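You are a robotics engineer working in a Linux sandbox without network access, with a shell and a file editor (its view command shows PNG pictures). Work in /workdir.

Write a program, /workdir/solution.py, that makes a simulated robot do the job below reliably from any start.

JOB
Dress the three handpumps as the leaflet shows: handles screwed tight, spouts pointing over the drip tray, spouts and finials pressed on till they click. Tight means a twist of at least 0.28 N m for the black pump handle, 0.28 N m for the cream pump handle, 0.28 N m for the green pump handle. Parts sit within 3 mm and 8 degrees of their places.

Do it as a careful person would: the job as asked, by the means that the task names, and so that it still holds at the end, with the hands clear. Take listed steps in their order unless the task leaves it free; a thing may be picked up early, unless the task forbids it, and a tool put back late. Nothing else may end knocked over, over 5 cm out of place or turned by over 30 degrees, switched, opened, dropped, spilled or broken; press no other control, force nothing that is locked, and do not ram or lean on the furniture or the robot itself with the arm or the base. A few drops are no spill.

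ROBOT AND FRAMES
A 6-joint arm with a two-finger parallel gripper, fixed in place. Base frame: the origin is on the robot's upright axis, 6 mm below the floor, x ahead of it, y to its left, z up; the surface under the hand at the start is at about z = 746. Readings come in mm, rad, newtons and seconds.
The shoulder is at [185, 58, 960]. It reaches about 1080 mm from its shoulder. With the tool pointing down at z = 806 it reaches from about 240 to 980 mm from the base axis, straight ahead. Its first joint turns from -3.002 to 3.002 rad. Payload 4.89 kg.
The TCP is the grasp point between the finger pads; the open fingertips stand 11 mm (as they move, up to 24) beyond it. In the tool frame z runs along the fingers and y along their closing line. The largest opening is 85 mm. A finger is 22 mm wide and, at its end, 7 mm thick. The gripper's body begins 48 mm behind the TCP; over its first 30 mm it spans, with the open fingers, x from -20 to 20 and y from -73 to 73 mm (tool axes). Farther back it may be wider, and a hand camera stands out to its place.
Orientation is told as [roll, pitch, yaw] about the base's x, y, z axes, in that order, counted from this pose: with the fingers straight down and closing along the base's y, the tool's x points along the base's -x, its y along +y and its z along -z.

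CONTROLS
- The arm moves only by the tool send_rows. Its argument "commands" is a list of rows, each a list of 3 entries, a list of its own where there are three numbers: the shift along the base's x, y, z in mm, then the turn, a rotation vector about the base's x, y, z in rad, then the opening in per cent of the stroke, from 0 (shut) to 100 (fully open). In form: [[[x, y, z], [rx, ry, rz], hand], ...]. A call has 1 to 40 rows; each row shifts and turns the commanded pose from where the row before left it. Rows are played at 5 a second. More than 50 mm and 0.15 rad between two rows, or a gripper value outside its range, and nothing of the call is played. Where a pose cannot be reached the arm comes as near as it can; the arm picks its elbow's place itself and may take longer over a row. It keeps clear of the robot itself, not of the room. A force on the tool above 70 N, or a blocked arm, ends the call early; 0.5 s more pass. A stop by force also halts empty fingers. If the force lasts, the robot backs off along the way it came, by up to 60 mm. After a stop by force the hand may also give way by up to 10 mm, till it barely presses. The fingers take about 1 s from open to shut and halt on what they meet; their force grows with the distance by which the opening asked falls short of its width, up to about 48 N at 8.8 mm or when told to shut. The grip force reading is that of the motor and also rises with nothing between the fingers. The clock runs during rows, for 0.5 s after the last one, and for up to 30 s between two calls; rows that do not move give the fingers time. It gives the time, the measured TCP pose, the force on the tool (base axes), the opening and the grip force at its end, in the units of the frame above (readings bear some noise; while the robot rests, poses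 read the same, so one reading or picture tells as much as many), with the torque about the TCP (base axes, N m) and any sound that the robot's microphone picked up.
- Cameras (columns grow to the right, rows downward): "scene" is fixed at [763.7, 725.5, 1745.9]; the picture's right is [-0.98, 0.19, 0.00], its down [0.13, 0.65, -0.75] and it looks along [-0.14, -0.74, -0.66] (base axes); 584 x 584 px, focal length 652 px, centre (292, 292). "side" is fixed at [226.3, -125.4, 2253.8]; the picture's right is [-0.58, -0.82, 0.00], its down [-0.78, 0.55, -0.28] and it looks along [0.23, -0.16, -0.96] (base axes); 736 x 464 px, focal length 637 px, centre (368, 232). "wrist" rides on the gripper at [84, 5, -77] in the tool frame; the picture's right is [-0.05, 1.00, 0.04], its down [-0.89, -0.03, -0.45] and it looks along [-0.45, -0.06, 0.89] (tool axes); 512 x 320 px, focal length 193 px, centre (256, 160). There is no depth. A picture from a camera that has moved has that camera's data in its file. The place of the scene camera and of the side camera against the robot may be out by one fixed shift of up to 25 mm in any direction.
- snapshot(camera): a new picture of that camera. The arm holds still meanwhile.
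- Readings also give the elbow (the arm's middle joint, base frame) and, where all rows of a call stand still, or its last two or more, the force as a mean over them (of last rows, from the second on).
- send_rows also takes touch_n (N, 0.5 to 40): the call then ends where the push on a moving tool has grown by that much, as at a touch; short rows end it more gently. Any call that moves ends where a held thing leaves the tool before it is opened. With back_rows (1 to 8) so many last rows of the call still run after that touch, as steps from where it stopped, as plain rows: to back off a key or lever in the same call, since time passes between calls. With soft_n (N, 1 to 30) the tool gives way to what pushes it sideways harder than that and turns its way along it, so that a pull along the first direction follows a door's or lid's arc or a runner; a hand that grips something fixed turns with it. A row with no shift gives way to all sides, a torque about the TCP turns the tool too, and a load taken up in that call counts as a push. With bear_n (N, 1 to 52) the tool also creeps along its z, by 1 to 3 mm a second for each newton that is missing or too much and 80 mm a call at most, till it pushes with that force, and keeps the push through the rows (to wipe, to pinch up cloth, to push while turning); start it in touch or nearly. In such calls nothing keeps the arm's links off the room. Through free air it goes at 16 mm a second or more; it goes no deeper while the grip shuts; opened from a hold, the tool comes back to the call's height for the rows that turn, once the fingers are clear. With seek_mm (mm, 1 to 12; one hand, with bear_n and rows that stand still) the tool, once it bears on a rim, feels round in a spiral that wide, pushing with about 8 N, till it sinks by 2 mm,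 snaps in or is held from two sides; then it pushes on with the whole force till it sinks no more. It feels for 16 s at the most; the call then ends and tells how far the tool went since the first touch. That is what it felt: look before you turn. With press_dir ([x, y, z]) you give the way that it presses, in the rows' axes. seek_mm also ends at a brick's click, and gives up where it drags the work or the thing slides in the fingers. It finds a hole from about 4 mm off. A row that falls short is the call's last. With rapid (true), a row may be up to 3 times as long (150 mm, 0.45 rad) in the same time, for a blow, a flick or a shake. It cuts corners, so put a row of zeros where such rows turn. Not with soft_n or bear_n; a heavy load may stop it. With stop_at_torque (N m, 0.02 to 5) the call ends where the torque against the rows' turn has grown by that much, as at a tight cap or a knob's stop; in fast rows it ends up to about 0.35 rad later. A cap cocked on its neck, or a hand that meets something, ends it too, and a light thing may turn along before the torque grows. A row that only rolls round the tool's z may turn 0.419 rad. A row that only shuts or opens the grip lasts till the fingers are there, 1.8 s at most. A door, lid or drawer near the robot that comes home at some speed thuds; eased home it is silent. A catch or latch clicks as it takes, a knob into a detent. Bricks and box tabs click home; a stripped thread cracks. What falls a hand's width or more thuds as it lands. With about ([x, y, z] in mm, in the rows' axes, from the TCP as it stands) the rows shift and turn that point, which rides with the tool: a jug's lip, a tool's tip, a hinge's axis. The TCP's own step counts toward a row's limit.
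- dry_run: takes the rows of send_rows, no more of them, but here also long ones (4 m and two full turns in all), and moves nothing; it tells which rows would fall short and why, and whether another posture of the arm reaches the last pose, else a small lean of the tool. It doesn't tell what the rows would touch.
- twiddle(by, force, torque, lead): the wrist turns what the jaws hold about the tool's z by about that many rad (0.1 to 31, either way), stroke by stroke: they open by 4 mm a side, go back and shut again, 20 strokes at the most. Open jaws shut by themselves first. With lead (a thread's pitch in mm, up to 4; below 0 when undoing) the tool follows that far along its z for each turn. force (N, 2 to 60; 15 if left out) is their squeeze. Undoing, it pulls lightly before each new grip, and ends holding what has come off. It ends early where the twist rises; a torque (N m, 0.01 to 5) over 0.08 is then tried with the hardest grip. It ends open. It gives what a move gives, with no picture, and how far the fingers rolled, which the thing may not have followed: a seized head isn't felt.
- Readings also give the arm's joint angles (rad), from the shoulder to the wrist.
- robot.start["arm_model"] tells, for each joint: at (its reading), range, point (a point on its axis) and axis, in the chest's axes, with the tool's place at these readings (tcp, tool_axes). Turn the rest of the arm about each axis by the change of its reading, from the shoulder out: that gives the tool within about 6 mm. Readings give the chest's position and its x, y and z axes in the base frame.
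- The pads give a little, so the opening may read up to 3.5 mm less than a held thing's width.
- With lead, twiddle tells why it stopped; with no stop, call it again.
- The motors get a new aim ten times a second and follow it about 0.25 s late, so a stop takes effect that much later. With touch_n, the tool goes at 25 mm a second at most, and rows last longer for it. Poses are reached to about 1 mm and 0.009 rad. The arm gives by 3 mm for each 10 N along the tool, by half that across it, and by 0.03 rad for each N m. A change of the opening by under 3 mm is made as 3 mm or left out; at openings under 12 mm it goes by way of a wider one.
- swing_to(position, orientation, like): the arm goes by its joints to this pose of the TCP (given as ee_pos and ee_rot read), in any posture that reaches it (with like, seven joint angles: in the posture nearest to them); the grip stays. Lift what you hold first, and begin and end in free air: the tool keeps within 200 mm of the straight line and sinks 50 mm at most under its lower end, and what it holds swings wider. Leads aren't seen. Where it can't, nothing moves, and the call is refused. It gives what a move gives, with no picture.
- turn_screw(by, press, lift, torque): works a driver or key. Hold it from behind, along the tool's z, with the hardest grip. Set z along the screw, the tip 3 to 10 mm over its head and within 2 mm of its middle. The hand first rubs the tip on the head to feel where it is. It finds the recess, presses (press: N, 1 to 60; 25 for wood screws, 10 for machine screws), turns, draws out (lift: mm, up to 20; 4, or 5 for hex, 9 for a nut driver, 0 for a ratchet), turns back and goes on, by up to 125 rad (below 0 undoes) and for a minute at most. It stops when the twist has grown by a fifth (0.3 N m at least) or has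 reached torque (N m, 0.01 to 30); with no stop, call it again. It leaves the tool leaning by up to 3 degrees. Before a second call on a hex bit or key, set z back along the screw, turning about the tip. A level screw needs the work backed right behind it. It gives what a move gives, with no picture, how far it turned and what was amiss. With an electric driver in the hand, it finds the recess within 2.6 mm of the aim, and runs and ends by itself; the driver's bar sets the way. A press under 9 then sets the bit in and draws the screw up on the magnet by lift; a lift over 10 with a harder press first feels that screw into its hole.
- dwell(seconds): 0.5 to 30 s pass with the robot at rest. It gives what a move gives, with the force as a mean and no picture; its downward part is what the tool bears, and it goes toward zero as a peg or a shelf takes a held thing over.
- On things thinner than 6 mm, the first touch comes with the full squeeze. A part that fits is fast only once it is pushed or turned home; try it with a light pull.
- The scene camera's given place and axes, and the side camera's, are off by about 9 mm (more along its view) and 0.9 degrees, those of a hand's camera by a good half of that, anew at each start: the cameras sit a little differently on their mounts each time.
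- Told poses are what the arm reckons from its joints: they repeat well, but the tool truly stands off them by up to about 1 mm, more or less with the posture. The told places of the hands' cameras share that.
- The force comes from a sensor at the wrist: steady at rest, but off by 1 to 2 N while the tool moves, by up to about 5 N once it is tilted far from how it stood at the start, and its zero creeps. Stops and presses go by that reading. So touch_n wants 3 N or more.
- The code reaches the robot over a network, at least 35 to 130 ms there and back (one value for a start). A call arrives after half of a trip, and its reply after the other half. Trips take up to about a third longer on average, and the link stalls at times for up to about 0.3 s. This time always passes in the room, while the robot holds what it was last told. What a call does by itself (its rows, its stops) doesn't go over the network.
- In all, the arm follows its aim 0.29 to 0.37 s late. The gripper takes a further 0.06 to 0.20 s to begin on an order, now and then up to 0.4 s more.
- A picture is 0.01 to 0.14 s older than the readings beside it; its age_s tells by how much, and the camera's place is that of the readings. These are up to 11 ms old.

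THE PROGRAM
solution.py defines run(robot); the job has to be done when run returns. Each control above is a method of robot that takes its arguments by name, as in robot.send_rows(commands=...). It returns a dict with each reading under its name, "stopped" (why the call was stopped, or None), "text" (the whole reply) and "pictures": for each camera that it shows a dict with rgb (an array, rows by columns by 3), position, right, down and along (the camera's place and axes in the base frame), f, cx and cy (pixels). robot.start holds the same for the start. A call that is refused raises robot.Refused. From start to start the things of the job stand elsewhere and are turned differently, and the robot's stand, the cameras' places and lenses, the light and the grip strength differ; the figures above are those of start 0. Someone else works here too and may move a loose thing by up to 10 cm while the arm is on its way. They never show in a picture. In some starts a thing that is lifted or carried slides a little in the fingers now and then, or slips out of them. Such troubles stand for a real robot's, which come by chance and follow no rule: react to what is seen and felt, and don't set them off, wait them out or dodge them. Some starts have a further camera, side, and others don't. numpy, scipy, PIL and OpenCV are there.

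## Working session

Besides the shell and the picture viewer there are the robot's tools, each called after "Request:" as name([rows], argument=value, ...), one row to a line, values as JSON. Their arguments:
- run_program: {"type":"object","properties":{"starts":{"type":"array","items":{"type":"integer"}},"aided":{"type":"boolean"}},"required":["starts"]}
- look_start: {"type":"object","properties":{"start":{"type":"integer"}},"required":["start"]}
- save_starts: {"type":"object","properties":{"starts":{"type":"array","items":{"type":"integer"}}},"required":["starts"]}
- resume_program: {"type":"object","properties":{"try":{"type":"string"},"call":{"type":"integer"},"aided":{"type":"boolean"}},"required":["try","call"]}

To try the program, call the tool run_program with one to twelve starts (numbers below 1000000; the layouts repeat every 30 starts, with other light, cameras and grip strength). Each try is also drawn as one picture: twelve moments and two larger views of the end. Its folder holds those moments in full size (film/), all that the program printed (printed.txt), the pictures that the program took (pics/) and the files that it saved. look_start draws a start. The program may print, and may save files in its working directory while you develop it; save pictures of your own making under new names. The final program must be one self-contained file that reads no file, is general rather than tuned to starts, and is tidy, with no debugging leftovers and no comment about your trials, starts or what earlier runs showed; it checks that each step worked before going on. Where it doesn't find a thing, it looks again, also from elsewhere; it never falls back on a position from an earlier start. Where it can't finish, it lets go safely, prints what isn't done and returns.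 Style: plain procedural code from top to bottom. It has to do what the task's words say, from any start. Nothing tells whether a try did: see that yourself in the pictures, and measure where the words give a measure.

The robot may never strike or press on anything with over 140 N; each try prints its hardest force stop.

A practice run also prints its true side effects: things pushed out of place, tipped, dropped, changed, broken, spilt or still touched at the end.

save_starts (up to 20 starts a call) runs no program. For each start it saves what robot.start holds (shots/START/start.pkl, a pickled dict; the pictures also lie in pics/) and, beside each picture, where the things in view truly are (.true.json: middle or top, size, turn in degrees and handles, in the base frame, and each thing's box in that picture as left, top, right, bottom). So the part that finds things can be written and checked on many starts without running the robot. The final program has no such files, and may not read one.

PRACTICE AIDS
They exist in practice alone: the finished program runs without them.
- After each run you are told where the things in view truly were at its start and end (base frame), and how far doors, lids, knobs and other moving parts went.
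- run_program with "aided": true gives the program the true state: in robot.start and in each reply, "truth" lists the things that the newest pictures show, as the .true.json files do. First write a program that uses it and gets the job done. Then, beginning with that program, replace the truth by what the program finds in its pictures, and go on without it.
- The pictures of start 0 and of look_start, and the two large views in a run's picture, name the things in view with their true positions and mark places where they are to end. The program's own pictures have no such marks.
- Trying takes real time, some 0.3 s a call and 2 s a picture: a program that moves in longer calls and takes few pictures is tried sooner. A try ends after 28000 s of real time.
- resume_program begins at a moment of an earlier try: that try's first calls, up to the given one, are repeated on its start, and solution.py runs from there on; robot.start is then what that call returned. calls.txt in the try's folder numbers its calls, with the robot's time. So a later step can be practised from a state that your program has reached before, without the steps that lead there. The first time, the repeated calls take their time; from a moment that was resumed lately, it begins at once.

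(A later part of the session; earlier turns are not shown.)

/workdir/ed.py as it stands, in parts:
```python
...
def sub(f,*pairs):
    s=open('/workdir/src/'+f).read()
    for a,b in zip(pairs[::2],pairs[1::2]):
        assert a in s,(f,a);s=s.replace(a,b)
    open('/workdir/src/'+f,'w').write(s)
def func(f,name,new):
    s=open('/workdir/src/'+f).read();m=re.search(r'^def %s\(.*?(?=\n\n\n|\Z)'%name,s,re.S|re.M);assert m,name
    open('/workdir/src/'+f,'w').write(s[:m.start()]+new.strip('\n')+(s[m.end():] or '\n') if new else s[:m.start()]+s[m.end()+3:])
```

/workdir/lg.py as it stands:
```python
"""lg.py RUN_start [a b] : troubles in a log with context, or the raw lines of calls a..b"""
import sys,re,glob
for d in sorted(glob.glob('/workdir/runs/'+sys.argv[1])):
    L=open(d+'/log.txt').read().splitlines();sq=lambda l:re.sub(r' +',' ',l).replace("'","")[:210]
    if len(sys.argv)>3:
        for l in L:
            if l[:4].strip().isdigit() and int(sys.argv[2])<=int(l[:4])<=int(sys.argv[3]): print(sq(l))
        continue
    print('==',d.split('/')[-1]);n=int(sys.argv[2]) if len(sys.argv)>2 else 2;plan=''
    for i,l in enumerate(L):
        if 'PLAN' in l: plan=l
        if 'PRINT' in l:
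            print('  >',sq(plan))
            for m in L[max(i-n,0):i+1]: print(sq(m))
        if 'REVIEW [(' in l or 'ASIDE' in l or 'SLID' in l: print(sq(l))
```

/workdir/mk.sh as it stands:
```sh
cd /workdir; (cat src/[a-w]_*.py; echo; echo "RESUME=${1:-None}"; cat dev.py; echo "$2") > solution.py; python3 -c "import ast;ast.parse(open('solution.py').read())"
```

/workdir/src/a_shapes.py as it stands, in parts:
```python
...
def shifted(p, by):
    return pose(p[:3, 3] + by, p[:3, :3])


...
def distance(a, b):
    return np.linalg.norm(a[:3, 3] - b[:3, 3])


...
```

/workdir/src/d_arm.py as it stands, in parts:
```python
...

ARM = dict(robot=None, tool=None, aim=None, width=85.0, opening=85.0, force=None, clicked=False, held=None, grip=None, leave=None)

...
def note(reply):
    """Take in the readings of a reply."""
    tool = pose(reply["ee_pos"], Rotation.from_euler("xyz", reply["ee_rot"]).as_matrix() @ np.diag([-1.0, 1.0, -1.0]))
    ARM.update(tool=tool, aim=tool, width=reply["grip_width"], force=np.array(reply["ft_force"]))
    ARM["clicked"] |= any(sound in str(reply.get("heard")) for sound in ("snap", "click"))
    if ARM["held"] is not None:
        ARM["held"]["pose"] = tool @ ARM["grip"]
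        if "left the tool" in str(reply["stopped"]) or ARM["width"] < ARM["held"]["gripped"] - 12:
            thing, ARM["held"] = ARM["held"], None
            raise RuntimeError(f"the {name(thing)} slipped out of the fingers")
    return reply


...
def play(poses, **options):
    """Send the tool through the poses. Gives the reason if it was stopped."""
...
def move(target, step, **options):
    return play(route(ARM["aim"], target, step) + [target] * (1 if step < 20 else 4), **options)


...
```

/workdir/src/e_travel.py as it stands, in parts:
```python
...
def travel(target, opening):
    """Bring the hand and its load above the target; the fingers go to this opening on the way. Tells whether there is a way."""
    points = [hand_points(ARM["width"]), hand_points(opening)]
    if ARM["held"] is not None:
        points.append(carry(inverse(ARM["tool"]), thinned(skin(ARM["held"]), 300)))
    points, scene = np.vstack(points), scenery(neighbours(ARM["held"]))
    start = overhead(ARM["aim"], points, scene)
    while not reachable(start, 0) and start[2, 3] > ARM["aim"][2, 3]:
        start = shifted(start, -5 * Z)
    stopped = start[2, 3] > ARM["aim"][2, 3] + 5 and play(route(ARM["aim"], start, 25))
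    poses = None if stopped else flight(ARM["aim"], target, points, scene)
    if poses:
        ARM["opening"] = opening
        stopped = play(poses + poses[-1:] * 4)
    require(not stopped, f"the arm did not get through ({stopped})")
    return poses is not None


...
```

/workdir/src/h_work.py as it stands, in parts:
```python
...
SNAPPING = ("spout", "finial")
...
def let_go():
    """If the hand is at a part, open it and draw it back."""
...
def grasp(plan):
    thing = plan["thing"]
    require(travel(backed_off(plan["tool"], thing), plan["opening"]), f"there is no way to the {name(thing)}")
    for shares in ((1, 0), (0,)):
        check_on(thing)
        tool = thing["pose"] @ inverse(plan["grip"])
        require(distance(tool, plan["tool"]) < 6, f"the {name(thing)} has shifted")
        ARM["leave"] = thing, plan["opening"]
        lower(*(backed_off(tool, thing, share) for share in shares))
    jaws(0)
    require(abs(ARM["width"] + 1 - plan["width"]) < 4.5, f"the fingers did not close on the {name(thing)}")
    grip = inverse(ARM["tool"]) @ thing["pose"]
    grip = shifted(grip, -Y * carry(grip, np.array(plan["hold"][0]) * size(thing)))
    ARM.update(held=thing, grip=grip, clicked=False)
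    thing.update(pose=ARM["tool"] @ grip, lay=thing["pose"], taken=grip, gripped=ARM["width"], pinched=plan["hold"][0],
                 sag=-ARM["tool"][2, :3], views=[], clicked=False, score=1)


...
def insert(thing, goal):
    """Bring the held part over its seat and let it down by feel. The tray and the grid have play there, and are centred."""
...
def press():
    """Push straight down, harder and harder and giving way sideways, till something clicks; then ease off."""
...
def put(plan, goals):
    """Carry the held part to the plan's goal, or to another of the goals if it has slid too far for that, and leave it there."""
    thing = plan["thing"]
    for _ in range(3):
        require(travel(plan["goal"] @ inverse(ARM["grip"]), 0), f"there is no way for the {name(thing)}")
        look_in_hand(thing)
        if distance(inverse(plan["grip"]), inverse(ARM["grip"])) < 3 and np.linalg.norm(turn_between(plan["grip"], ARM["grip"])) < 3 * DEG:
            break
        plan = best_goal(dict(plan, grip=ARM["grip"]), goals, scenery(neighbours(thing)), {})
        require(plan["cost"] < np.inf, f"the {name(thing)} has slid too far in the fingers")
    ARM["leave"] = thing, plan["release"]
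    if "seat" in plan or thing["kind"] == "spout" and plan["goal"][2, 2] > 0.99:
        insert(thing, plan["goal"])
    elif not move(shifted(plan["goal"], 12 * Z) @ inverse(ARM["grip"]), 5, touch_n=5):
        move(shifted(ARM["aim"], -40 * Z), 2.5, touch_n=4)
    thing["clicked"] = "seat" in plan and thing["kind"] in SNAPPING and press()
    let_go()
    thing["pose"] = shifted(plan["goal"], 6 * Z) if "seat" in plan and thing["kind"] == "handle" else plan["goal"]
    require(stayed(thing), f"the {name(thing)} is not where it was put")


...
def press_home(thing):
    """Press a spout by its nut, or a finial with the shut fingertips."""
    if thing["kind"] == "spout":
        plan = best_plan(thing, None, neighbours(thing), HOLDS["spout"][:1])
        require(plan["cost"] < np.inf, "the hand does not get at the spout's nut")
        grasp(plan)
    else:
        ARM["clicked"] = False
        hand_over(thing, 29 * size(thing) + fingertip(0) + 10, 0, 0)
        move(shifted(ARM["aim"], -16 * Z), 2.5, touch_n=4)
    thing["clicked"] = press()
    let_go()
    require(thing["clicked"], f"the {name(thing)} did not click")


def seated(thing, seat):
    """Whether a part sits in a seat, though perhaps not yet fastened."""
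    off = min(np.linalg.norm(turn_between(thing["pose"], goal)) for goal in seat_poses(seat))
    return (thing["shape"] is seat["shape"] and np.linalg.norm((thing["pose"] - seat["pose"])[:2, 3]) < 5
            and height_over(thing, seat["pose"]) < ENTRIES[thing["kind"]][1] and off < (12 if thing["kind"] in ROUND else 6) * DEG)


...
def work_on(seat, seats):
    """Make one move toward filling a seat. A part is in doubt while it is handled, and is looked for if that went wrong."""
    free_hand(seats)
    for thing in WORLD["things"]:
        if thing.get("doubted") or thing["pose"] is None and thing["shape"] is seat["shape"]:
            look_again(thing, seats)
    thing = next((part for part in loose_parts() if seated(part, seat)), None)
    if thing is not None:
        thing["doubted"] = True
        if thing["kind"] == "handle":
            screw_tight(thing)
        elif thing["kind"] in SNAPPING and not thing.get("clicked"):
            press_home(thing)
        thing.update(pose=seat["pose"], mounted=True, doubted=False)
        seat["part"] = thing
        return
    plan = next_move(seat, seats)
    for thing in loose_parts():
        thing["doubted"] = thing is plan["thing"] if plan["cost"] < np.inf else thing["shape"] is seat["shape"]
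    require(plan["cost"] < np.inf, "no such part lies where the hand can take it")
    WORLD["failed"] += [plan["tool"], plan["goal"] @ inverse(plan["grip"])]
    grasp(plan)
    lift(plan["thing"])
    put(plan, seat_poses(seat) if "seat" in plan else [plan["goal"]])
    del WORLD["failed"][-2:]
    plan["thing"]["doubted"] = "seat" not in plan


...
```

```bash
cd /workdir && python3 lg.py 028_start78 776 786 | cut -c1-200; grep -n "^ *783\|^783" runs/028_start78/calls.txt | cut -c1-600; echo; python3 lg.py 028_start80 650 662 | cut -c1-220; grep -n "REVIEW" runs/028_start80/log.txt | sed -n 1,6p | cut -c1-200
```

```text
 777 1921.5 . (14, array([ 91.9, 187.4, 0. ])) p [752.2, -220.6, 1101.3] F [-2.1, -2.0, -0.6] T [0.24, -0.26, 0.05] w 85.0 
 779 1925.1 . (14, array([ 34.3, 205.9, 0. ])) p [786.5, -14.8, 1101.2] F [-1.6, -1.2, -0.3] T [0.16, -0.21, 0.05] w 85.0 
 781 1928.7 . (14, array([-26.2, 207. , 0. ])) p [760.4, 192.2, 1101.4] F [-2.3, -1.7, -1.3] T [0.17, -0.3, 0.1] w 85.0 
 783 1935.5 . (30, array([-211.9, -59. , 0. ])) p [548.6, 132.8, 1100.9] F [0.0, -0.2, 0.5] T [0.0, 0.02, -0.01] w 85.0 
 783 1935.5 REVIEW [(ferrule, None, 0.41)]
 783 1935.5 PRINT Trouble: the arm did not get through (fell short).
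 784 1944.2 . (40, array([-295.9, -808.9, -109.8])) p [252.7, -677.1, 991.4] F [-1.1, 0.2, -0.2] T [-0.05, -0.14, -0.03] w 85.0 
 785 1948.1 . (16, array([-129.3, -81.2, 0. ])) p [123.5, -758.3, 991.4] F [-0.2, -0.7, -0.4] T [0.12, 0.01, 0.0] w 85.0 
783:783 1935.5 s send_rows

 650 1711.9 . (4, array([0., 0., 0.])) p [681.4, -74.1, 1026.8] F [0.5, 2.6, -1.2] T [-0.23, -0.14, 0.08] w 36.3 
 651 1711.9 inhand black handle moved(tool) [0. 0. 0.] [0. 0. 0.] edge 0.74 paint 0.87 TRUE-est(tool) [-2.1 -0.3 5.2] tilt 1/0 yaw -68
 652 1714.7 . (8, array([ 0. , 0. , -32.4])) {touch_n: 5} p [681.5, -73.5, 995.3] F [0.7, 2.1, -0.7] T [-0.25, -0.15, 0.1] w 36.3 
 653 1715.9 . (2, array([-0.7, -2.6, -1. ])) {touch_n: 6} p [680.6, -76.4, 993.9] F [0.9, 2.0, -0.6] T [-0.25, -0.13, 0.12] w 36.3 
 654 1715.9 inhand black handle moved(tool) [0. 0. 0.] [0. 0. 0.] edge 0.73 paint 0.83 TRUE-est(tool) [-2.2 -0.2 5.5] tilt 1/0 yaw -68
 655 1717.5 . (2, array([0.2, 0.3, 0.4])) {touch_n: 5} p [680.7, -76.2, 994.3] F [0.6, 2.6, -1.0] T [-0.26, -0.16, 0.1] w 36.3 
 656 1718.9 . (14, array([ 0. , 0. , -30.9])) {touch_n: 4} p [680.7, -76.0, 989.8] F [0.7, 2.0, 1.6] T [-0.26, -0.15, 0.1] w 36.3 stopped in row 4: the force on the tool changed by as much as was asked; th 
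 657 1726.6 . (5, array([0., 0., 0.])) {bear_n: 8, seek_mm: 3, press_dir: [0, 0, -1]} p [682.6, -79.2, 979.1] F [0.2, -1.3, -0.5] T [-0.23, -0.14, 0.01] w 37.5 stopped in row 5: the force on the tool passed its
 658 1727.7 . (8, array([ 0. , 0. , -15.6])) {touch_n: 4} p [682.6, -79.3, 979.0] F [0.5, 2.1, 1.0] T [-0.25, -0.15, 0.12] w 37.5 stopped in row 3: the force on the tool changed by as much as was asked; th 
 658 1727.7 INSERTED black handle [-0.6 -4.7 6.5] [-0.7 1. 1. ]
 659 1729.2 . (2, array([0., 0., 0.])) p [682.9, -78.7, 979.0] F [0.5, 2.4, 0.8] T [-0.21, -0.15, 0.09] w 54.5 
 660 1731.2 . (6, array([ 0., 0., 45.])) p [682.7, -78.5, 1024.2] F [0.7, 2.2, 0.3] T [-0.14, -0.12, 0.09] w 54.5 
 661 1731.2 stayed black handle moved(tool) [0. 0. 0.] [0. 0. 0.] edge 0.85 paint 0.92 TRUE-est(tool) [-0. -0.8 0.4] tilt 0/0 yaw -74
 662 1732.4 . (2, array([ 0. , 0. , 48.5])) p [682.7, -78.5, 1072.0] F [0.7, 2.4, 0.5] T [-0.17, -0.13, 0.09] w 54.5 
59:  72  179.0 REVIEW [('grid', [645.0, -416.0, 746.0], 0.73)]
100: 110  284.1 REVIEW []
115: 125  342.4 REVIEW []
119: 131  360.7 REVIEW []
143: 156  436.8 REVIEW [('spout', [614.0, -700.0, 741.0], 0.49), ('yellow clip', [661.0, -738.0, 769.0], 0.64)]
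226: 236  661.2 REVIEW []
```

```bash
cd /workdir && grep -n "def distance" -A3 src/a_shapes.py; python3 lg.py 028_start78 1 30 | cut -c1-130 | head -14; grep -n "PRINT" runs/028_start78/log.txt | cut -c1-120 | tail -14; cat dev.py
```

```text
65:def distance(a, b):
66-    return np.linalg.norm(a[:3, 3] - b[:3, 3])
67-
68-
 1 5.1 . (22, array([-341.1, -284.3, 55.9])) p [139.0, -715.5, 1108.8] F [0.1, 0.0, -0.2] T [0.02, -0.01, 0.01] w 85.0 
 3 8.7 . (14, array([201.9, 52.7, 0. ])) p [340.6, -663.7, 1108.8] F [-0.5, -0.4, -0.1] T [0.06, -0.08, 0.02] w 85.0 
 5 12.2 . (14, array([178.3, 108.4, 0. ])) p [519.0, -555.3, 1108.8] F [-1.1, -0.3, 0.2] T [0.06, -0.18, 0.03] w 85.0 
 7 15.8 . (14, array([139.8, 155. , 0. ])) p [658.4, -400.0, 1109.0] F [-0.1, -1.0, -0.9] T [0.14, -0.03, 0.02] w 85.0 
 9 19.4 . (14, array([ 89.4, 188.6, 0. ])) p [748.4, -211.6, 1108.8] F [-1.3, -1.0, -0.7] T [0.11, -0.18, 0.05] w 85.0 
 11 22.9 . (14, array([ 31.6, 206.3, 0. ])) p [779.7, -5.3, 1108.7] F [-0.8, -0.2, -0.6] T [0.01, -0.11, 0.05] w 85.0 
 13 26.5 . (14, array([-28.9, 206.7, 0. ])) p [751.0, 201.6, 1108.8] F [-0.7, -0.3, -0.5] T [0.02, -0.1, 0.03] w 85.0 
 15 33.3 . (30, array([-211.2, -61.7, 0. ])) p [539.2, 139.4, 1109.0] F [1.2, 0.8, -0.1] T [-0.1, 0.18, 0.05] w 85.0 
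 17 36.9 . (14, array([ 14.3, -216. , 0. ])) p [553.5, -76.7, 1109.4] F [0.0, 0.4, -0.4] T [-0.04, -0.01, -0.02] w 85.0 
 19 40.5 . (14, array([ -78.3, -201.8, 0. ])) p [475.6, -278.2, 1108.8] F [0.5, 1.0, -1.1] T [-0.1, 0.07, -0.01] w 85.0 
 21 44.1 . (14, array([-156.2, -149.8, 0. ])) p [319.5, -427.7, 1108.6] F [0.7, 0.4, -1.1] T [-0.03, 0.06, 0.01] w 85.0 
 23 47.6 . (14, array([-204.9, -69.7, 0. ])) p [114.2, -498.0, 1108.8] F [0.3, 0.0, -0.2] T [-0.01, 0.04, 0.0] w 85.0 
 25 82.8 . (22, array([ 425.1, 11. , -164.8])) p [539.9, -486.6, 943.9] F [-0.7, 0.1, -0.4] T [-0.03, -0.12, -0.04] w 85.0 
 27 86.6 . (15, array([107.2, 152. , 36.8])) p [646.9, -334.5, 981.6] F [-0.1, -0.6, -0.3] T [0.06, -0.02, 0.01] w 85.0 
403: 428 1086.7 PRINT Trouble: INJECTED drop of red clip 52 mm 5 deg.
438: 479 1232.3 PRINT Trouble: INJECTED drop of red clip 64 mm 20 deg.
545: 593 1495.5 PRINT Trouble: INJECTED drop of ferrule 42 mm 10 deg.
617: 675 1674.1 PRINT Trouble: no such part lies where the hand can take it.
640: 714 1758.8 PRINT Trouble: no such part lies where the hand can take it.
663: 753 1852.7 PRINT Trouble: no such part lies where the hand can take it.
681: 783 1935.5 PRINT Trouble: the arm did not get through (fell short).
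705: 823 2031.3 PRINT Trouble: no such part lies where the hand can take it.
728: 862 2128.3 PRINT Trouble: no such part lies where the hand can take it.
751: 901 2224.1 PRINT Trouble: no such part lies where the hand can take it.
760: 913 2265.3 PRINT Trouble: the arm did not get through (fell short).
782: 951 2346.3 PRINT Trouble: no such part lies where the hand can take it.
805: 990 2440.6 PRINT Trouble: no such part lies where the hand can take it.
811: 997 2470.3 PRINT Not done: ferrule, black handle, cream handle, green handle, finial, finial, finial.


# ======== development logging (not part of the final program)
import pickle,time,sys,os,types
np.set_printoptions(suppress=True,linewidth=200,precision=1)
DEV=dict(n=0,calls=0,truth=None,clock=0,shots=[],view=None,log=open('log.txt','w'),pic=0)
def log(*a): print('%4d %6.1f'%(DEV['calls'],DEV['clock']),*a,file=DEV['log'],flush=True)
_print=print
def print(*a,**k):
    _print(*a,**k)
    if 'file' not in k: log('PRINT',*a)
class Proxy:
    def __init__(s,r): s.r=r
    def __getattr__(s,k): return getattr(s.r,k)
    def snapshot(s,camera):
        q=s.r.snapshot(camera=camera);DEV['calls']+=1;DEV['truth']=q.get('truth')
        sh=dict(pic=q['pictures']['wrist'],tool=ARM['tool'],width=ARM['width'],truth=q.get('truth'))
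        if 'filling' not in DEV:
            DEV['id']=len(DEV['shots']);DEV['shots'].append(sh);pickle.dump(DEV['shots'],open('survey.pkl','wb'))
        else:
            DEV['id']=DEV['calls']+1000;pic=dict(sh['pic'],rgb=cv2.imencode('.jpg',np.asarray(sh['pic']['rgb'],np.uint8),[cv2.IMWRITE_JPEG_QUALITY,97,cv2.IMWRITE_JPEG_SAMPLING_FACTOR,cv2.IMWRITE_JPEG_SAMPLING_FACTOR_444])[1])
            pickle.dump(dict(sh,pic=pic,state=state()),open('shots.pkl','ab'))
        return q
    def call(s,f,k):
        r=f(**k);DEV['calls']+=1;DEV['clock']=r['clock'];c=k.pop('commands',None)
        log('    .',(len(c),np.sum([a[0] for a in c],0)) if c else 'twiddle',k or '','p',r['ee_pos'],'F',r['ft_force'],'T',r['wrist_torque'],'w',r['grip_width'],(r['stopped'] or '')[:75],r.get('heard') or '',r.get('fingers rolled',''),'SHORT' if 'short' in r['text'] else '')
        for l in r['text'].splitlines():
            if 'leant' in l: log('PRINT LEANT',l)
            if 'hardest press' in l: DEV['press']=l[-6:]
        return r
    def send_rows(s,**k): return s.call(s.r.send_rows,k)
    def twiddle(s,**k): return s.call(s.r.twiddle,k)
def state():
    ix=lambda x:next((i for i,t in enumerate(WORLD['things']) if t is x),None)
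    return dict(n=DEV['calls'],world={a:b for a,b in WORLD.items() if a not in('things','shapes','seats','first views','first finds')},firsts=[(t['kind'],t['colour'],t['pose']) for t in WORLD.get('first finds',[])],things=[dict({a:b for a,b in t.items() if a!='shape'},views=[v['id'] for v in t['views']]) for t in WORLD['things']],
                thing=ix(DEV.get('thing')),held=ix(ARM['held']),arm={a:ARM[a] for a in('grip','opening','aim')},seats=[ix(q.get('part')) for q in DEV.get('seats',[])],tag=DEV.get('tag'))
def terr(t):
    c=[q for q in DEV['truth'] or [] if q['name'].split()[-1]==t['kind'] and (t['colour'] or '') in q['name']]
    if not c or t['pose'] is None: return ''
    q=min(c,key=lambda q:np.linalg.norm(middle(t)-q['centre']));e=q['centre']-middle(t)
    return 'TRUE-est(tool) %s tilt %s/%.0f yaw %.0f'%(e@ARM['tool'][:3,:3],q.get('tilt'),np.arccos(min(1,t['pose'][2,2]))/DEG,wrap(q['yaw']*DEG-heading(t['pose'][:3,0]))/DEG) if np.linalg.norm(e)<40 else ''
def wrapf(n,after=None,before=None):
    f=globals()[n]
    def g(*a,**k):
        b=before(*a,**k) if before else None;r=None
        try:
            r=f(*a,**k);return r
        finally:
            if after: after(r,b,*a,**k)
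    globals()[n]=g
def keep(r,b): DEV['view']=r;DEV['recent']=DEV.get('recent',[])[-3:]+[r];r['id']=DEV['id']
wrapf('snap',keep)
def pre(tag):
    def f(t,*a,**k): DEV['thing']=t;DEV['tag']=tag;return t['pose']
    return f
def fitted(tag):
    def f(r,b,t,*a,**k):
        DEV['tag']=None
        if t['pose'] is None or b is None: return
        if tag=='inhand' and distance(b,t['pose'])>.01: log('SLID',name(t),(middle(t)-middle(dict(t,pose=b)))@ARM['tool'][:3,:3],terr(t))
        R=ARM['tool'][:3,:3];v=DEV['view']
        log(tag,name(t),'moved(tool)',(middle(t)-middle(dict(t,pose=b)))@R,turn_between(b,t['pose'])@R/DEG,'edge %.2f paint %.2f'%(edge_match(t,[v],3,.6),paint_match(t,[v],.6)),terr(t))
    return f
for n,g in (('check_on','check'),('look_in_hand','inhand'),('stayed','stayed')): wrapf(n,fitted(g),pre(g))
def leanof(t): return '%d%s'%(round(np.arccos(min(1,-t[2,2]))/DEG),'-' if t[2,0]>.05 else '')
wrapf('next_move',lambda p,b,*a:log('PLAN',p and p['cost']<np.inf and '%s %s c%.0f %s/%s hold %s open %.0f/%.0f r %.0f cpu %.0f'%(name(p['thing']),'seat' if 'seat' in p else 'ASIDE',p['cost'],leanof(p['tool']),leanof(p['goal']@inverse(p['grip'])),p['hold'][0],p['opening'],p['release'],radius_of(p['tool'][:3,3]),time.process_time()-b)),lambda *a:time.process_time())
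def relto(r,b,t,goal,*a): log('INSERTED',name(t),(t['pose']-goal)[:3,3]@ARM['tool'][:3,:3]*0+(t['pose']-goal)[:3,3],turn_between(goal,t['pose'])/DEG)
wrapf('insert',relto)
def reviewed(r,b,*a):
    log('REVIEW',[(name(t),None if t['pose'] is None else middle(t).round().tolist(),round(float(t.get('score',0)),2)) for t,p in zip(WORLD['things'],b) if p is None or t['pose'] is None or distance(p,t['pose'])>4])
wrapf('look_again',reviewed,lambda *a:[t['pose'] for t in WORLD['things']])
def prefill(seat,seats):
    log('FILL',name(seat),seat['place']);DEV.update(filling=1,seats=seats);pickle.dump(state(),open('fills.pkl','ab'))
wrapf('fill',None,prefill)
def inspected(r,b,seats):
    V=DEV['recent'][-3:];log('INSPECT',[(name(q)[:9],round(float(support(q['part'],V)),2)) for q in seats if 'part' in q])
wrapf('inspect',inspected)
def many(f):
    f=open(f,'rb');out=[]
    try:
        while 1: out.append(pickle.load(f))
    except Exception: return out
def resumed(seats):
    note(DEV['now'])
    d='/workdir/runs/'+RESUME[0];shots={s['state']['n']:s for s in many(d+'/shots.pkl')};sv=pickle.load(open(d+'/survey.pkl','rb'));cache={}
    st=max([s['state'] for s in shots.values()]+many(d+'/fills.pkl')[::-1],key=lambda s:(s['n']<=RESUME[1],s['n'],sum(q is not None for q in s['seats'])))
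    DEV['shots']=sv;pickle.dump(sv,open('survey.pkl','wb'));DEV['calls']=RESUME[1]
    def view(i):
        if i not in cache:
            s=sv[i] if i<1000 else shots[i-1000];pic=s['pic'] if i<1000 else dict(s['pic'],rgb=cv2.imdecode(s['pic']['rgb'],1));keep=dict(ARM)
            if i>=1000: pickle.dump(s,open('shots.pkl','ab'))
            ARM.update(robot=types.SimpleNamespace(snapshot=lambda camera:dict(pictures=dict(wrist=pic))),tool=s['tool'],width=s['width']);DEV['id']=i;cache[i]=snap();ARM.update(keep)
        return cache[i]
    WORLD.update(st['world']);WORLD['things']=T=[{'score':.6,**make_thing(a['kind'],a['colour']),**a,'views':[view(i) for i in a['views']]} for a in st['things']]
    seats+=list_seats(T[0],CLIPS,HANDLES);WORLD['first views']=[view(i) for i in range(12)];WORLD['first finds']=[make_thing(*a) for a in st.get('firsts',[])]
    for q,i in zip(seats,st['seats']):
        if i is not None: q['part']=T[i]
    for t in T:
        if t.get('doubted'): ARM['leave']=t,ARM['width']+28
    ARM['opening']=ARM['width'];del seats[RESUME[2]:]
def last_seat(thing,seats,f=last_seat): return f(thing,seats) if any(q['shape'] is thing['shape'] for q in seats) else 0
DROP={}
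def dropper(r,b,t):
    if DROP.get(t['kind']) and ARM['held'] is t:
        DROP[t['kind']]-=1;rng=np.random.default_rng(DEV['calls']);h=rng.uniform(0,40);a=rng.uniform(0,30)*(.2 if t['kind'] in('tray','grid','handle') else 1)
        to=turned(shifted(ARM['aim'],h*Z),a*DEG*turn(Z*rng.uniform(0,7))@X,middle(t));cl=scenery(neighbours(t))['cloud']
        if not reachable(to) or hand_gaps(to,ARM['width']+8,cl).min()<5 or lowest(to,85)<WORLD['table']+5: to=shifted(ARM['aim'],h*Z);a=0
        move(to,10);ARM['held']=None;jaws(ARM['width']+8);raise RuntimeError('INJECTED drop of %s %.0f mm %.0f deg'%(name(t),h+30,a))
wrapf('lift',dropper)
if RESUME: survey=resumed
_run=run
def run(robot):
    t0=time.time()
    robot=Proxy(robot)
    if RESUME:
        DEV['now']=robot.start;robot.start=pickle.load(open('/workdir/runs/'+RESUME[0]+'/start.pkl','rb'))
    pickle.dump(dict(robot.start),open('start.pkl','wb'))
    _run(robot)
    P=things_of('plinth')[0];pickle.dump(state(),open('end.pkl','wb'))
    _print('plinth',P['pose'][:3,3],'yaw %.1f'%(heading(P['pose'][:3,0])/DEG),'s %.3f'%WORLD['size'],'real %.0f'%(time.time()-t0),DEV.get('press',''))
```

```bash
cd /workdir && cat src/g_plan.py
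```

```text
# ---------------------------------------------------------------- choosing grips and moves

# Where a part can be held: the point between the pads, the closing line (None: any line across the part's axis),
# the width there, how far the fingertips pass the point, and a cost.
HOLDS = dict(
    tray=[((x, y, 14), Y, 2, 5, abs(x) / 10) for x in (0, -40, 40, -80, 80) for y in (-28, 28)],
    grid=[((x, 0, 23), X, 12, 5, 0) for x in (-55, 55)] + [((x, 0, 8), Y, 48, 4, 3 + abs(x) / 10) for x in (0, -90, 90)],
    spout=[((0, 0, 38), None, 10, 0, 0), ((0, 0, 90), None, 10, 14, 10), ((0, 0, 135), X, 10, 16, 14)]
    + [((0, y, z), None, 10, 6, cost) for y, z, cost in ((0, 56, 14), (0, 88, 15), (0, 120, 18), (64, 108, 24))],
    collar=[((0, 0, 5), None, 54, 2.5, 0)],
    clip=[((x, -35.5, 52), Y, 3.6, 10, abs(x) / 8) for x in (0, -16, 16)]
    + [((0, 0, 9), X, 25.4, 5, 6), ((0, -35.5, 50), X, 66, 12, 8), ((0, 0, 14), X, 25.4, 3, 14)],
    ferrule=[((0, 0, 14), None, 25.6, 6, 0), ((0, 0, 21), None, 25.6, 4, 4)],
    finial=[((0, 0, 8), None, 24.6, 4.5, 0), ((0, 0, 13), None, 24.6, 4, 14)],
    handle=[((0, 0, z), None, width, 10, cost)
            for z, width, cost in ((110, 37, 0), (90, 34, 2), (126, 38, 2), (65, 29, 5), (35, 25, 10), (11, 25.6, 20), (168, 8.6, 25))])
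LEDGES = dict(tray=2, grid=15, spout=36)
LEANS = (0, 12, -12, 24, -24, 33, -33, 39, -39, 45, -45, 51, -51, 58, -58, 70, -70)
SPINS = np.arange(24) * np.pi / 12
NO_PLAN = dict(cost=np.inf, later=np.inf)


def loose_parts():
    return [thing for thing in things_of(*HOLDS) if thing["pose"] is not None and not thing.get("mounted")]


def lowest(tool, width):
    return carry(tool, hand_corners(width))[..., 2].min()


def lean_cost(tool):
    return 2 * (np.arccos(min(-tool[2, 2], 1)) / (30 * DEG)) ** 2


def grips(thing, holds):
    """All ways to take a part as it lies, the best ones first."""
    rot, found = thing["pose"][:3, :3], []
    level = rot[:, 0] if abs(rot[2, 2]) > 0.9 else unit(np.cross(Z, rot[:, 2]))
    around = [(turn(rot[:, 2] * k * np.pi / 24) @ level, k % 2) for k in range(48)]
    for hold in holds:
        point, line, width, depth, cost = hold
        at, width, ledge = spot(thing, point), width * size(thing), LEDGES.get(thing["kind"], 0)
        floor = spot(thing, Z * ledge * (point[2] > ledge))[2] if upright(thing) else WORLD["table"]
        lines = around if line is None else [(rot @ line, 0), (-rot @ line, 0)]
        for (y, odd), lean in itertools.product([(y, odd) for y, odd in lines if abs(y[2]) < 0.55], LEANS):
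            z = turn(y * lean * DEG) @ unit(y * y[2] - Z)
            x = np.cross(y, z)
            short = max(floor + 2 + 11 * abs(x[2]) + (width / 2 + 7) * abs(y[2]) - at[2] - depth * z[2], 0)
            aside = np.sign(x[2]) * min(short / (abs(x[2]) + 1e-6), 8) * (abs(x[2]) > 0.1)
            lift = short - aside * x[2]
            tool = pose(at + z * (depth - fingertip(width)) + x * aside + Z * lift, np.stack([x, y, z], 1))
            grip = inverse(tool) @ thing["pose"]
            if lift < (6 if upright(thing) else min(depth - 2.5, 6)) and z[2] < -0.3:
                total = cost + 8 * odd + lift / 2 + lean_cost(tool) + 10 * abs(y[2]) + 8 * (grip[0, 3] < -45)
                found.append(dict(thing=thing, hold=hold, tool=tool, grip=grip, width=width, cost=total))
    return sorted(found, key=lambda plan: plan["cost"])


def backed_off(tool, thing, share=1.0):
    """Where the open hand goes first when it leaves a part: up, or from a spout backward, as a finger may be under its arch."""
    return shifted(tool, 45 * share * (-tool[:3, 2] if thing["kind"] == "spout" else Z))


def squeeze(tool, opening, grip, thing, scene):
    """The cost of lowering the open hand round a part: the tighter the more; infinite if it cannot be done."""
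    if tool[2, 2] > -0.3 or not reachable(tool, 0.4) or lowest(tool, opening) < WORLD["table"] + 1.5:
        return np.inf
    own, cloud = carry(tool @ grip, thing["shape"]["skin"] * size(thing)), scene["cloud"]
    near = (np.abs(cloud - carry(tool, -90 * Z))[:, :2].max(1) < 165) | (cloud[:, 2] > posture(tool)[2][1:, 2].min() - 90)
    others, gaps = cloud[near], np.inf
    cloud = np.vstack([own, others])
    for way in (2, 14, 28, 45, 70, 100, 135, 175, 225):
        at = shifted(backed_off(tool, thing, min(way / 45, 1)), Z * max(way - 45, 0))
        gaps = np.minimum(gaps, hand_gaps(at, opening, cloud[cloud[:, 2] > at[2, 3] - 90]))
        if thing["kind"] == "spout":
            gaps = np.minimum(gaps, hand_gaps(shifted(tool, Z * way), opening, others[others[:, 2] > at[2, 3] - 90]))
        if gaps[:2].min() < 1.5 or gaps[2:].min() < 2.5:
            return np.inf
    top = overhead(tool, np.vstack([hand_points(opening), carry(inverse(tool), thinned(own, 300))]), scene)
    over = at_height(backed_off(tool, thing), max(top[2, 3], tool[2, 3] + own[:, 2].max() + 25 - lowest(tool, opening)))
    if not reachable(top, 0.2) or not reachable(over, 0.2):
        return np.inf
    strain = max(40 - posture(top)[1], 0) / 10 + (0 if reachable(tool) and reachable(top, 0.5) and reachable(over, 0.5) else 15)
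    failures = sum(((tool * other)[:3, 1:3].sum(0) > 0.985) @ [0.7, 0.3] for other in WORLD["failed"] if distance(tool, other) < 12)
    return 12 * (np.maximum(1 - gaps / 8, 0) ** 2).sum() + strain + 3 * failures ** 2


def best_opening(tool, plan, plays, scene):
    """The cost of the tool's pose and the opening that goes with it; less play between the pads and the part costs more."""
    best = (np.inf, 85)
    for play in plays:
        opening = min(plan["width"] + 2 * play, 85)
        best = min(best, (squeeze(tool, opening, plan["grip"], plan["thing"], scene), opening))
        if best[0] < 3:
            break
    return best


def best_goal(plan, goals, scene, known):
    """The plan completed by the best of the goal poses. Known holds the tool poses that were judged before."""
    best = dict(plan, cost=np.inf)
    for goal in goals:
        tool = goal @ inverse(plan["grip"])
        key = (round(plan["width"]), *np.round(tool[:3] * [30, 30, 30, 0.7]).ravel())
        if key not in known:
            known[key] = best_opening(tool, plan, (8, 4), scene)
        cost = plan["cost"] + known[key][0] + lean_cost(tool)
        if cost < best["cost"]:
            best = dict(plan, goal=goal, release=known[key][1], cost=cost)
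    return best


def best_plan(thing, goals, others, holds=None):
    """The cheapest way to take a part from among the others and, if goals are given, to bring it to one of them."""
    best, scene, known = NO_PLAN, scenery(others), {}
    for plan in grips(thing, holds or HOLDS[thing["kind"]]):
        if plan["cost"] >= best["cost"] - 0.5:
            break
        cost, plan["opening"] = best_opening(plan["tool"], plan, (9, 4.5), scene)
        plan["cost"] += cost
        if goals and plan["cost"] < best["cost"]:
            plan = best_goal(plan, goals, scene, known)
        if plan["cost"] < best["cost"]:
            best = plan
    return best


def covered(thing):
    """Whether another loose part lies on this one."""
    lifted = np.vstack([thinned(skin(thing), 400) + Z * rise for rise in (10, 25)])
    return any(depth_in(other, lifted).max() > 3 for other in loose_parts()
               if other is not thing and np.linalg.norm(middle(other) - middle(thing)) < 250)


def seat_poses(seat):
    """The poses that come to the same thing at a seat."""
    spins = SPINS if seat["kind"] in ROUND else (0, np.pi) if seat["kind"] in ("tray", "grid") else (0,)
    return [rolled(seat["pose"], spin) for spin in spins]


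def free_places(thing, rests, others):
    """Lists of poses at which a part could rest on the table, well clear of the others; the best place first."""
    room = np.zeros((520, 520), np.uint8)
    cv2.fillConvexPoly(room, np.int32(cells(WORLD["border"]))[::-1].T.copy(), 1)
    room = cv2.dilate(room, np.ones((7, 7)))
    room[cells(np.vstack([skin(other) for other in others]))] = 0
    room = 5 * cv2.distanceTransform(room, cv2.DIST_L2, 5)
    grid = np.mgrid[-300:1000:15, -1000:1000:15, 0:1].reshape(3, -1).T
    grid = grid[(np.abs(radius_of(grid) - 620) < 230) & (room[cells(grid)] > 30)]
    rests = [pose(rot=turn(Z * spin)) @ rest for rest in rests for spin in SPINS]
    rims = [thinned(skin(dict(thing, pose=rest)), 100) for rest in rests]
    clear = np.array([np.min([room[cells(grid + point)] for point in rim], axis=0) for rim in rims]).clip(0, 55)
    merit = clear.max(0) - 0.02 * np.linalg.norm((grid - middle(thing))[:, :2], axis=1) - 0.05 * np.abs(radius_of(grid) - 620)
    for _ in range(8):
        k = merit.argmax()
        merit[np.linalg.norm(grid - grid[k], axis=1) < 70] = -999
        yield [shifted(rest, grid[k]) for rest, gap in zip(rests, clear[:, k]) if gap > max(20, 0.6 * clear[:, k].max())]


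def free_holes(spout):
    """Lists of poses in which a spout could stand for the time being, one for each empty socket and cup."""
    others = cKDTree(scenery(neighbours(spout))["cloud"])
    for foot in spout_holes(*things_of("plinth", "spout rack")):
        stands = [dict(spout, pose=pose(foot, turn(Z * spin))) for spin in SPINS]
        if np.hypot(*(foot - spout["pose"][:3, 3])[:2]) > 20:
            yield [stand["pose"] for stand in stands if others.query(skin(stand)[skin(stand)[:, 2] > foot[2] + 40])[0].min() > 12]


def parking_places(thing, rests, seats):
    holes = free_holes(thing) if thing["kind"] == "spout" else []
    return filter(None, itertools.chain(holes, free_places(thing, rests, neighbours(ARM["held"]) + seats)))


def set_down_rests(thing):
    """How a part may be put on the table: handles and spouts lie, all else stands."""
    if thing["kind"] == "handle":
        return [rolled(resting(thing, (87, 0, 0)), np.pi / 2 - heading(thing["pose"][2, :2]))]
    return [resting(thing, tilt) for tilt in ([(0, 90, 0), (0, -90, 0), (-55, 0, 0)] if thing["kind"] == "spout" else [(0, 0, 0)])]


def fixtures():
    return [thing for thing in neighbours(None) if thing["kind"] not in HOLDS or thing.get("mounted")]


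def last_seat(thing, seats):
    return max(k for k, seat in enumerate(seats) if seat["shape"] is thing["shape"])


def seats_before(thing, seats):
    """The seats that are still empty, but will be filled when the last part like this one is fetched."""
    return [seat for seat in seats[:last_seat(thing, seats)] if "part" not in seat]


def plan_aside(thing, seats):
    """A plan that puts a part on a free place, from which it can well be brought to its seat."""
    options = []
    if not covered(thing) and best_plan(thing, None, neighbours(thing))["cost"] < np.inf:
        for goals in parking_places(thing, set_down_rests(thing), seats):
            if thing["kind"] == "handle":
                goals = sorted(goals, key=lambda goal: goal[:3, 2] @ (goal[:3, 3] - ARM["base"]))[:len(goals) // 4 + 1]
            plan = best_plan(thing, goals, neighbours(thing))
            if plan["cost"] < np.inf:
                parked, ends = dict(thing, pose=plan["goal"]), seat_poses(seats[last_seat(thing, seats)])
                filled = [seat for seat in seats_before(thing, seats) if gap_between(seat, parked) > 3]
                plan["later"] = best_plan(parked, ends, fixtures() + filled)["cost"]
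                options.append((plan["later"] + plan["cost"] / 4, plan))
                if min(map(first, options)) < 14 + 3 * len(options):
                    break
    return min(options, key=first)[1] if options else NO_PLAN


def gap_between(a, b):
    return cKDTree(skin(a)[:, :2]).query(thinned(skin(b), 500)[:, :2])[0].min()


def with_room(thing, goals, plan, seats, depth):
    """The plan for a part or, where that saves enough, a plan that first sets aside a loose part that hems it in."""
    free = best_plan(thing, goals, fixtures()) if depth and plan["cost"] > 14 else plan
    for other in sorted(loose_parts(), key=lambda other: gap_between(thing, other)) if free["cost"] + 12 < plan["cost"] else []:
        tight = squeeze(free["tool"], free["opening"], free["grip"], thing, scenery([other])) == np.inf
        if other is not thing and (tight or covered(thing) and gap_between(thing, other) < 3):
            clearing = with_room(other, None, plan_aside(other, seats), seats, depth - 1)
            if clearing["cost"] + free["cost"] + 12 < plan["cost"]:
                return clearing
    return plan


def in_the_way(thing, seats):
    """Whether a part lies on the plinth, or could hardly be taken any more when its turn comes."""
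    if thing["kind"] == "handle" and gap_between(things_of("plinth")[0], thing) < 3:
        return True
    if any(gap_between(seat, thing) < 3 for seat in seats_before(thing, seats) if seat["shape"] is not thing["shape"]):
        return True
    later = best_plan(thing, None, fixtures() + seats_before(thing, seats))["cost"]
    return later > 12 and later > best_plan(thing, None, fixtures())["cost"] + 8


def next_move(seat, seats):
    """The next move toward filling a seat: the part to its seat or to where it can be gripped better, or some part out of the way."""
    for thing in loose_parts():
        if thing.get("approved") is not thing["pose"]:
            if in_the_way(thing, seats):
                plan = with_room(thing, None, plan_aside(thing, seats), seats, 2)
                if plan["cost"] < np.inf:
                    return plan
            thing["approved"] = thing["pose"]
    parts, goals = [thing for thing in loose_parts() if thing["shape"] is seat["shape"]], seat_poses(seat)
    parts = [thing for thing in parts if gap_between(seat, thing) < 3] or parts
    plans = [NO_PLAN] + [best_plan(thing, goals, neighbours(thing)) for thing in parts if not covered(thing)]
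    best = dict(min(plans, key=lambda plan: plan["cost"]), seat=seat)
    if best["cost"] < np.inf:
        best = with_room(best["thing"], goals, best, seats, 2)
        aside = plan_aside(best["thing"], seats) if "seat" in best and best["cost"] > 20 else NO_PLAN
        return aside if aside["cost"] + aside["later"] + 8 < best["cost"] else best
    for thing in parts:
        plans.append(with_room(thing, None, plan_aside(thing, seats), seats, 2))
    return min(plans, key=lambda plan: plan["cost"])
```

```bash
cd /workdir && cat ed.py && grep -n "clicked" src/*.py dev.py | cut -c1-140 && grep -n "def make_thing" -A6 src/*.py && cat > /tmp/e.py <<'EOF'
import sys; sys.path.insert(0,'/workdir')
from ed import *
sub('d_arm.py','force=None, clicked=False, held=None','force=None, touched={}, held=None')
sub('d_arm.py','''    ARM["clicked"] |= any(sound in str(reply.get("heard")) for sound in ("snap", "click"))
''','''    if any(sound in str(reply.get("heard")) for sound in ("snap", "click")):
        ARM["touched"]["clicked"] = True
''')
sub('e_travel.py','''        stopped = play(poses + poses[-1:] * 4)
''','''        stopped = play(poses + poses[-1:] * 4)
        ARM["aim"] = ARM["tool"]
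''')
sub('h_work.py','ARM.update(held=thing, grip=grip, clicked=False)','ARM.update(held=thing, grip=grip, touched=thing)')
func('h_work.py','press','''def press(thing):
    """Push straight down, harder and harder and giving way sideways, till the part clicks; then ease off."""
    begin = ARM["tool"]
    for _ in range(14):
        if thing["clicked"] or ARM["force"][2] > 58 or distance(begin, ARM["tool"]) > 7:
            break
        move(shifted(ARM["aim"], [*(0.12 * ARM["force"][:2]), -min((63 - ARM["force"][2]) / 3.3, 5)]), 2.6)
    move(ARM["tool"], 5)
''')
sub('h_work.py','''    thing["clicked"] = "seat" in plan and thing["kind"] in SNAPPING and press()
    let_go()
''','''    if "seat" in plan and thing["kind"] in SNAPPING:
        thing["presses"] = 0
        press(thing)
    let_go()
''')
sub('h_work.py','''        ARM["clicked"] = False
        hand_over''','''        ARM["touched"] = thing
        hand_over''')
sub('h_work.py','''    thing["clicked"] = press()
''','''    thing["presses"] += 1
    press(thing)
''')
sub('h_work.py','if seated(part, seat)), None)','if seated(part, seat) and (part["clicked"] or part["presses"] < 2)), None)')
sub('h_work.py','not thing.get("clicked")','not thing["clicked"]')
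EOF
python3 /tmp/e.py
```

```text
import re
def sub(f,*pairs):
    s=open('/workdir/src/'+f).read()
    for a,b in zip(pairs[::2],pairs[1::2]):
        assert a in s,(f,a);s=s.replace(a,b)
    open('/workdir/src/'+f,'w').write(s)
def func(f,name,new):
    s=open('/workdir/src/'+f).read();m=re.search(r'^def %s\(.*?(?=\n\n\n|\Z)'%name,s,re.S|re.M);assert m,name
    open('/workdir/src/'+f,'w').write(s[:m.start()]+new.strip('\n')+(s[m.end():] or '\n') if new else s[:m.start()]+s[m.end()+3:])
src/d_arm.py:5:ARM = dict(robot=None, tool=None, aim=None, width=85.0, opening=85.0, force=None, clicked=False, held=None, grip=None, leave=
src/d_arm.py:109:    ARM["clicked"] |= any(sound in str(reply.get("heard")) for sound in ("snap", "click"))
src/h_work.py:58:    ARM.update(held=thing, grip=grip, clicked=False)
src/h_work.py:60:                 sag=-ARM["tool"][2, :3], views=[], clicked=False, score=1)
src/h_work.py:165:        if ARM["clicked"] or ARM["force"][2] > 58 or distance(begin, ARM["tool"]) > 7:
src/h_work.py:169:    return ARM["clicked"]
src/h_work.py:187:    thing["clicked"] = "seat" in plan and thing["kind"] in SNAPPING and press()
src/h_work.py:232:        ARM["clicked"] = False
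src/h_work.py:235:    thing["clicked"] = press()
src/h_work.py:237:    require(thing["clicked"], f"the {name(thing)} did not click")
src/h_work.py:284:        elif thing["kind"] in SNAPPING and not thing.get("clicked"):
src/b_fit.py:14:def make_thing(kind, colour=None, at=None):
src/b_fit.py-15-    if (kind, colour) not in WORLD["shapes"]:
src/b_fit.py-16-        WORLD["shapes"][kind, colour] = make_shape(kind, colour)
src/b_fit.py-17-    return dict(kind=kind, colour=colour, shape=WORLD["shapes"][kind, colour], pose=at, views=[])
src/b_fit.py-18-
src/b_fit.py-19-
src/b_fit.py-20-def name(thing):
```

```bash
cd /workdir && python3 - <<'EOF'
from ed import *
sub('b_fit.py','pose=at, views=[])','pose=at, views=[], clicked=False, presses=0)')
EOF
sh mk.sh
```

```text
(no output)
```

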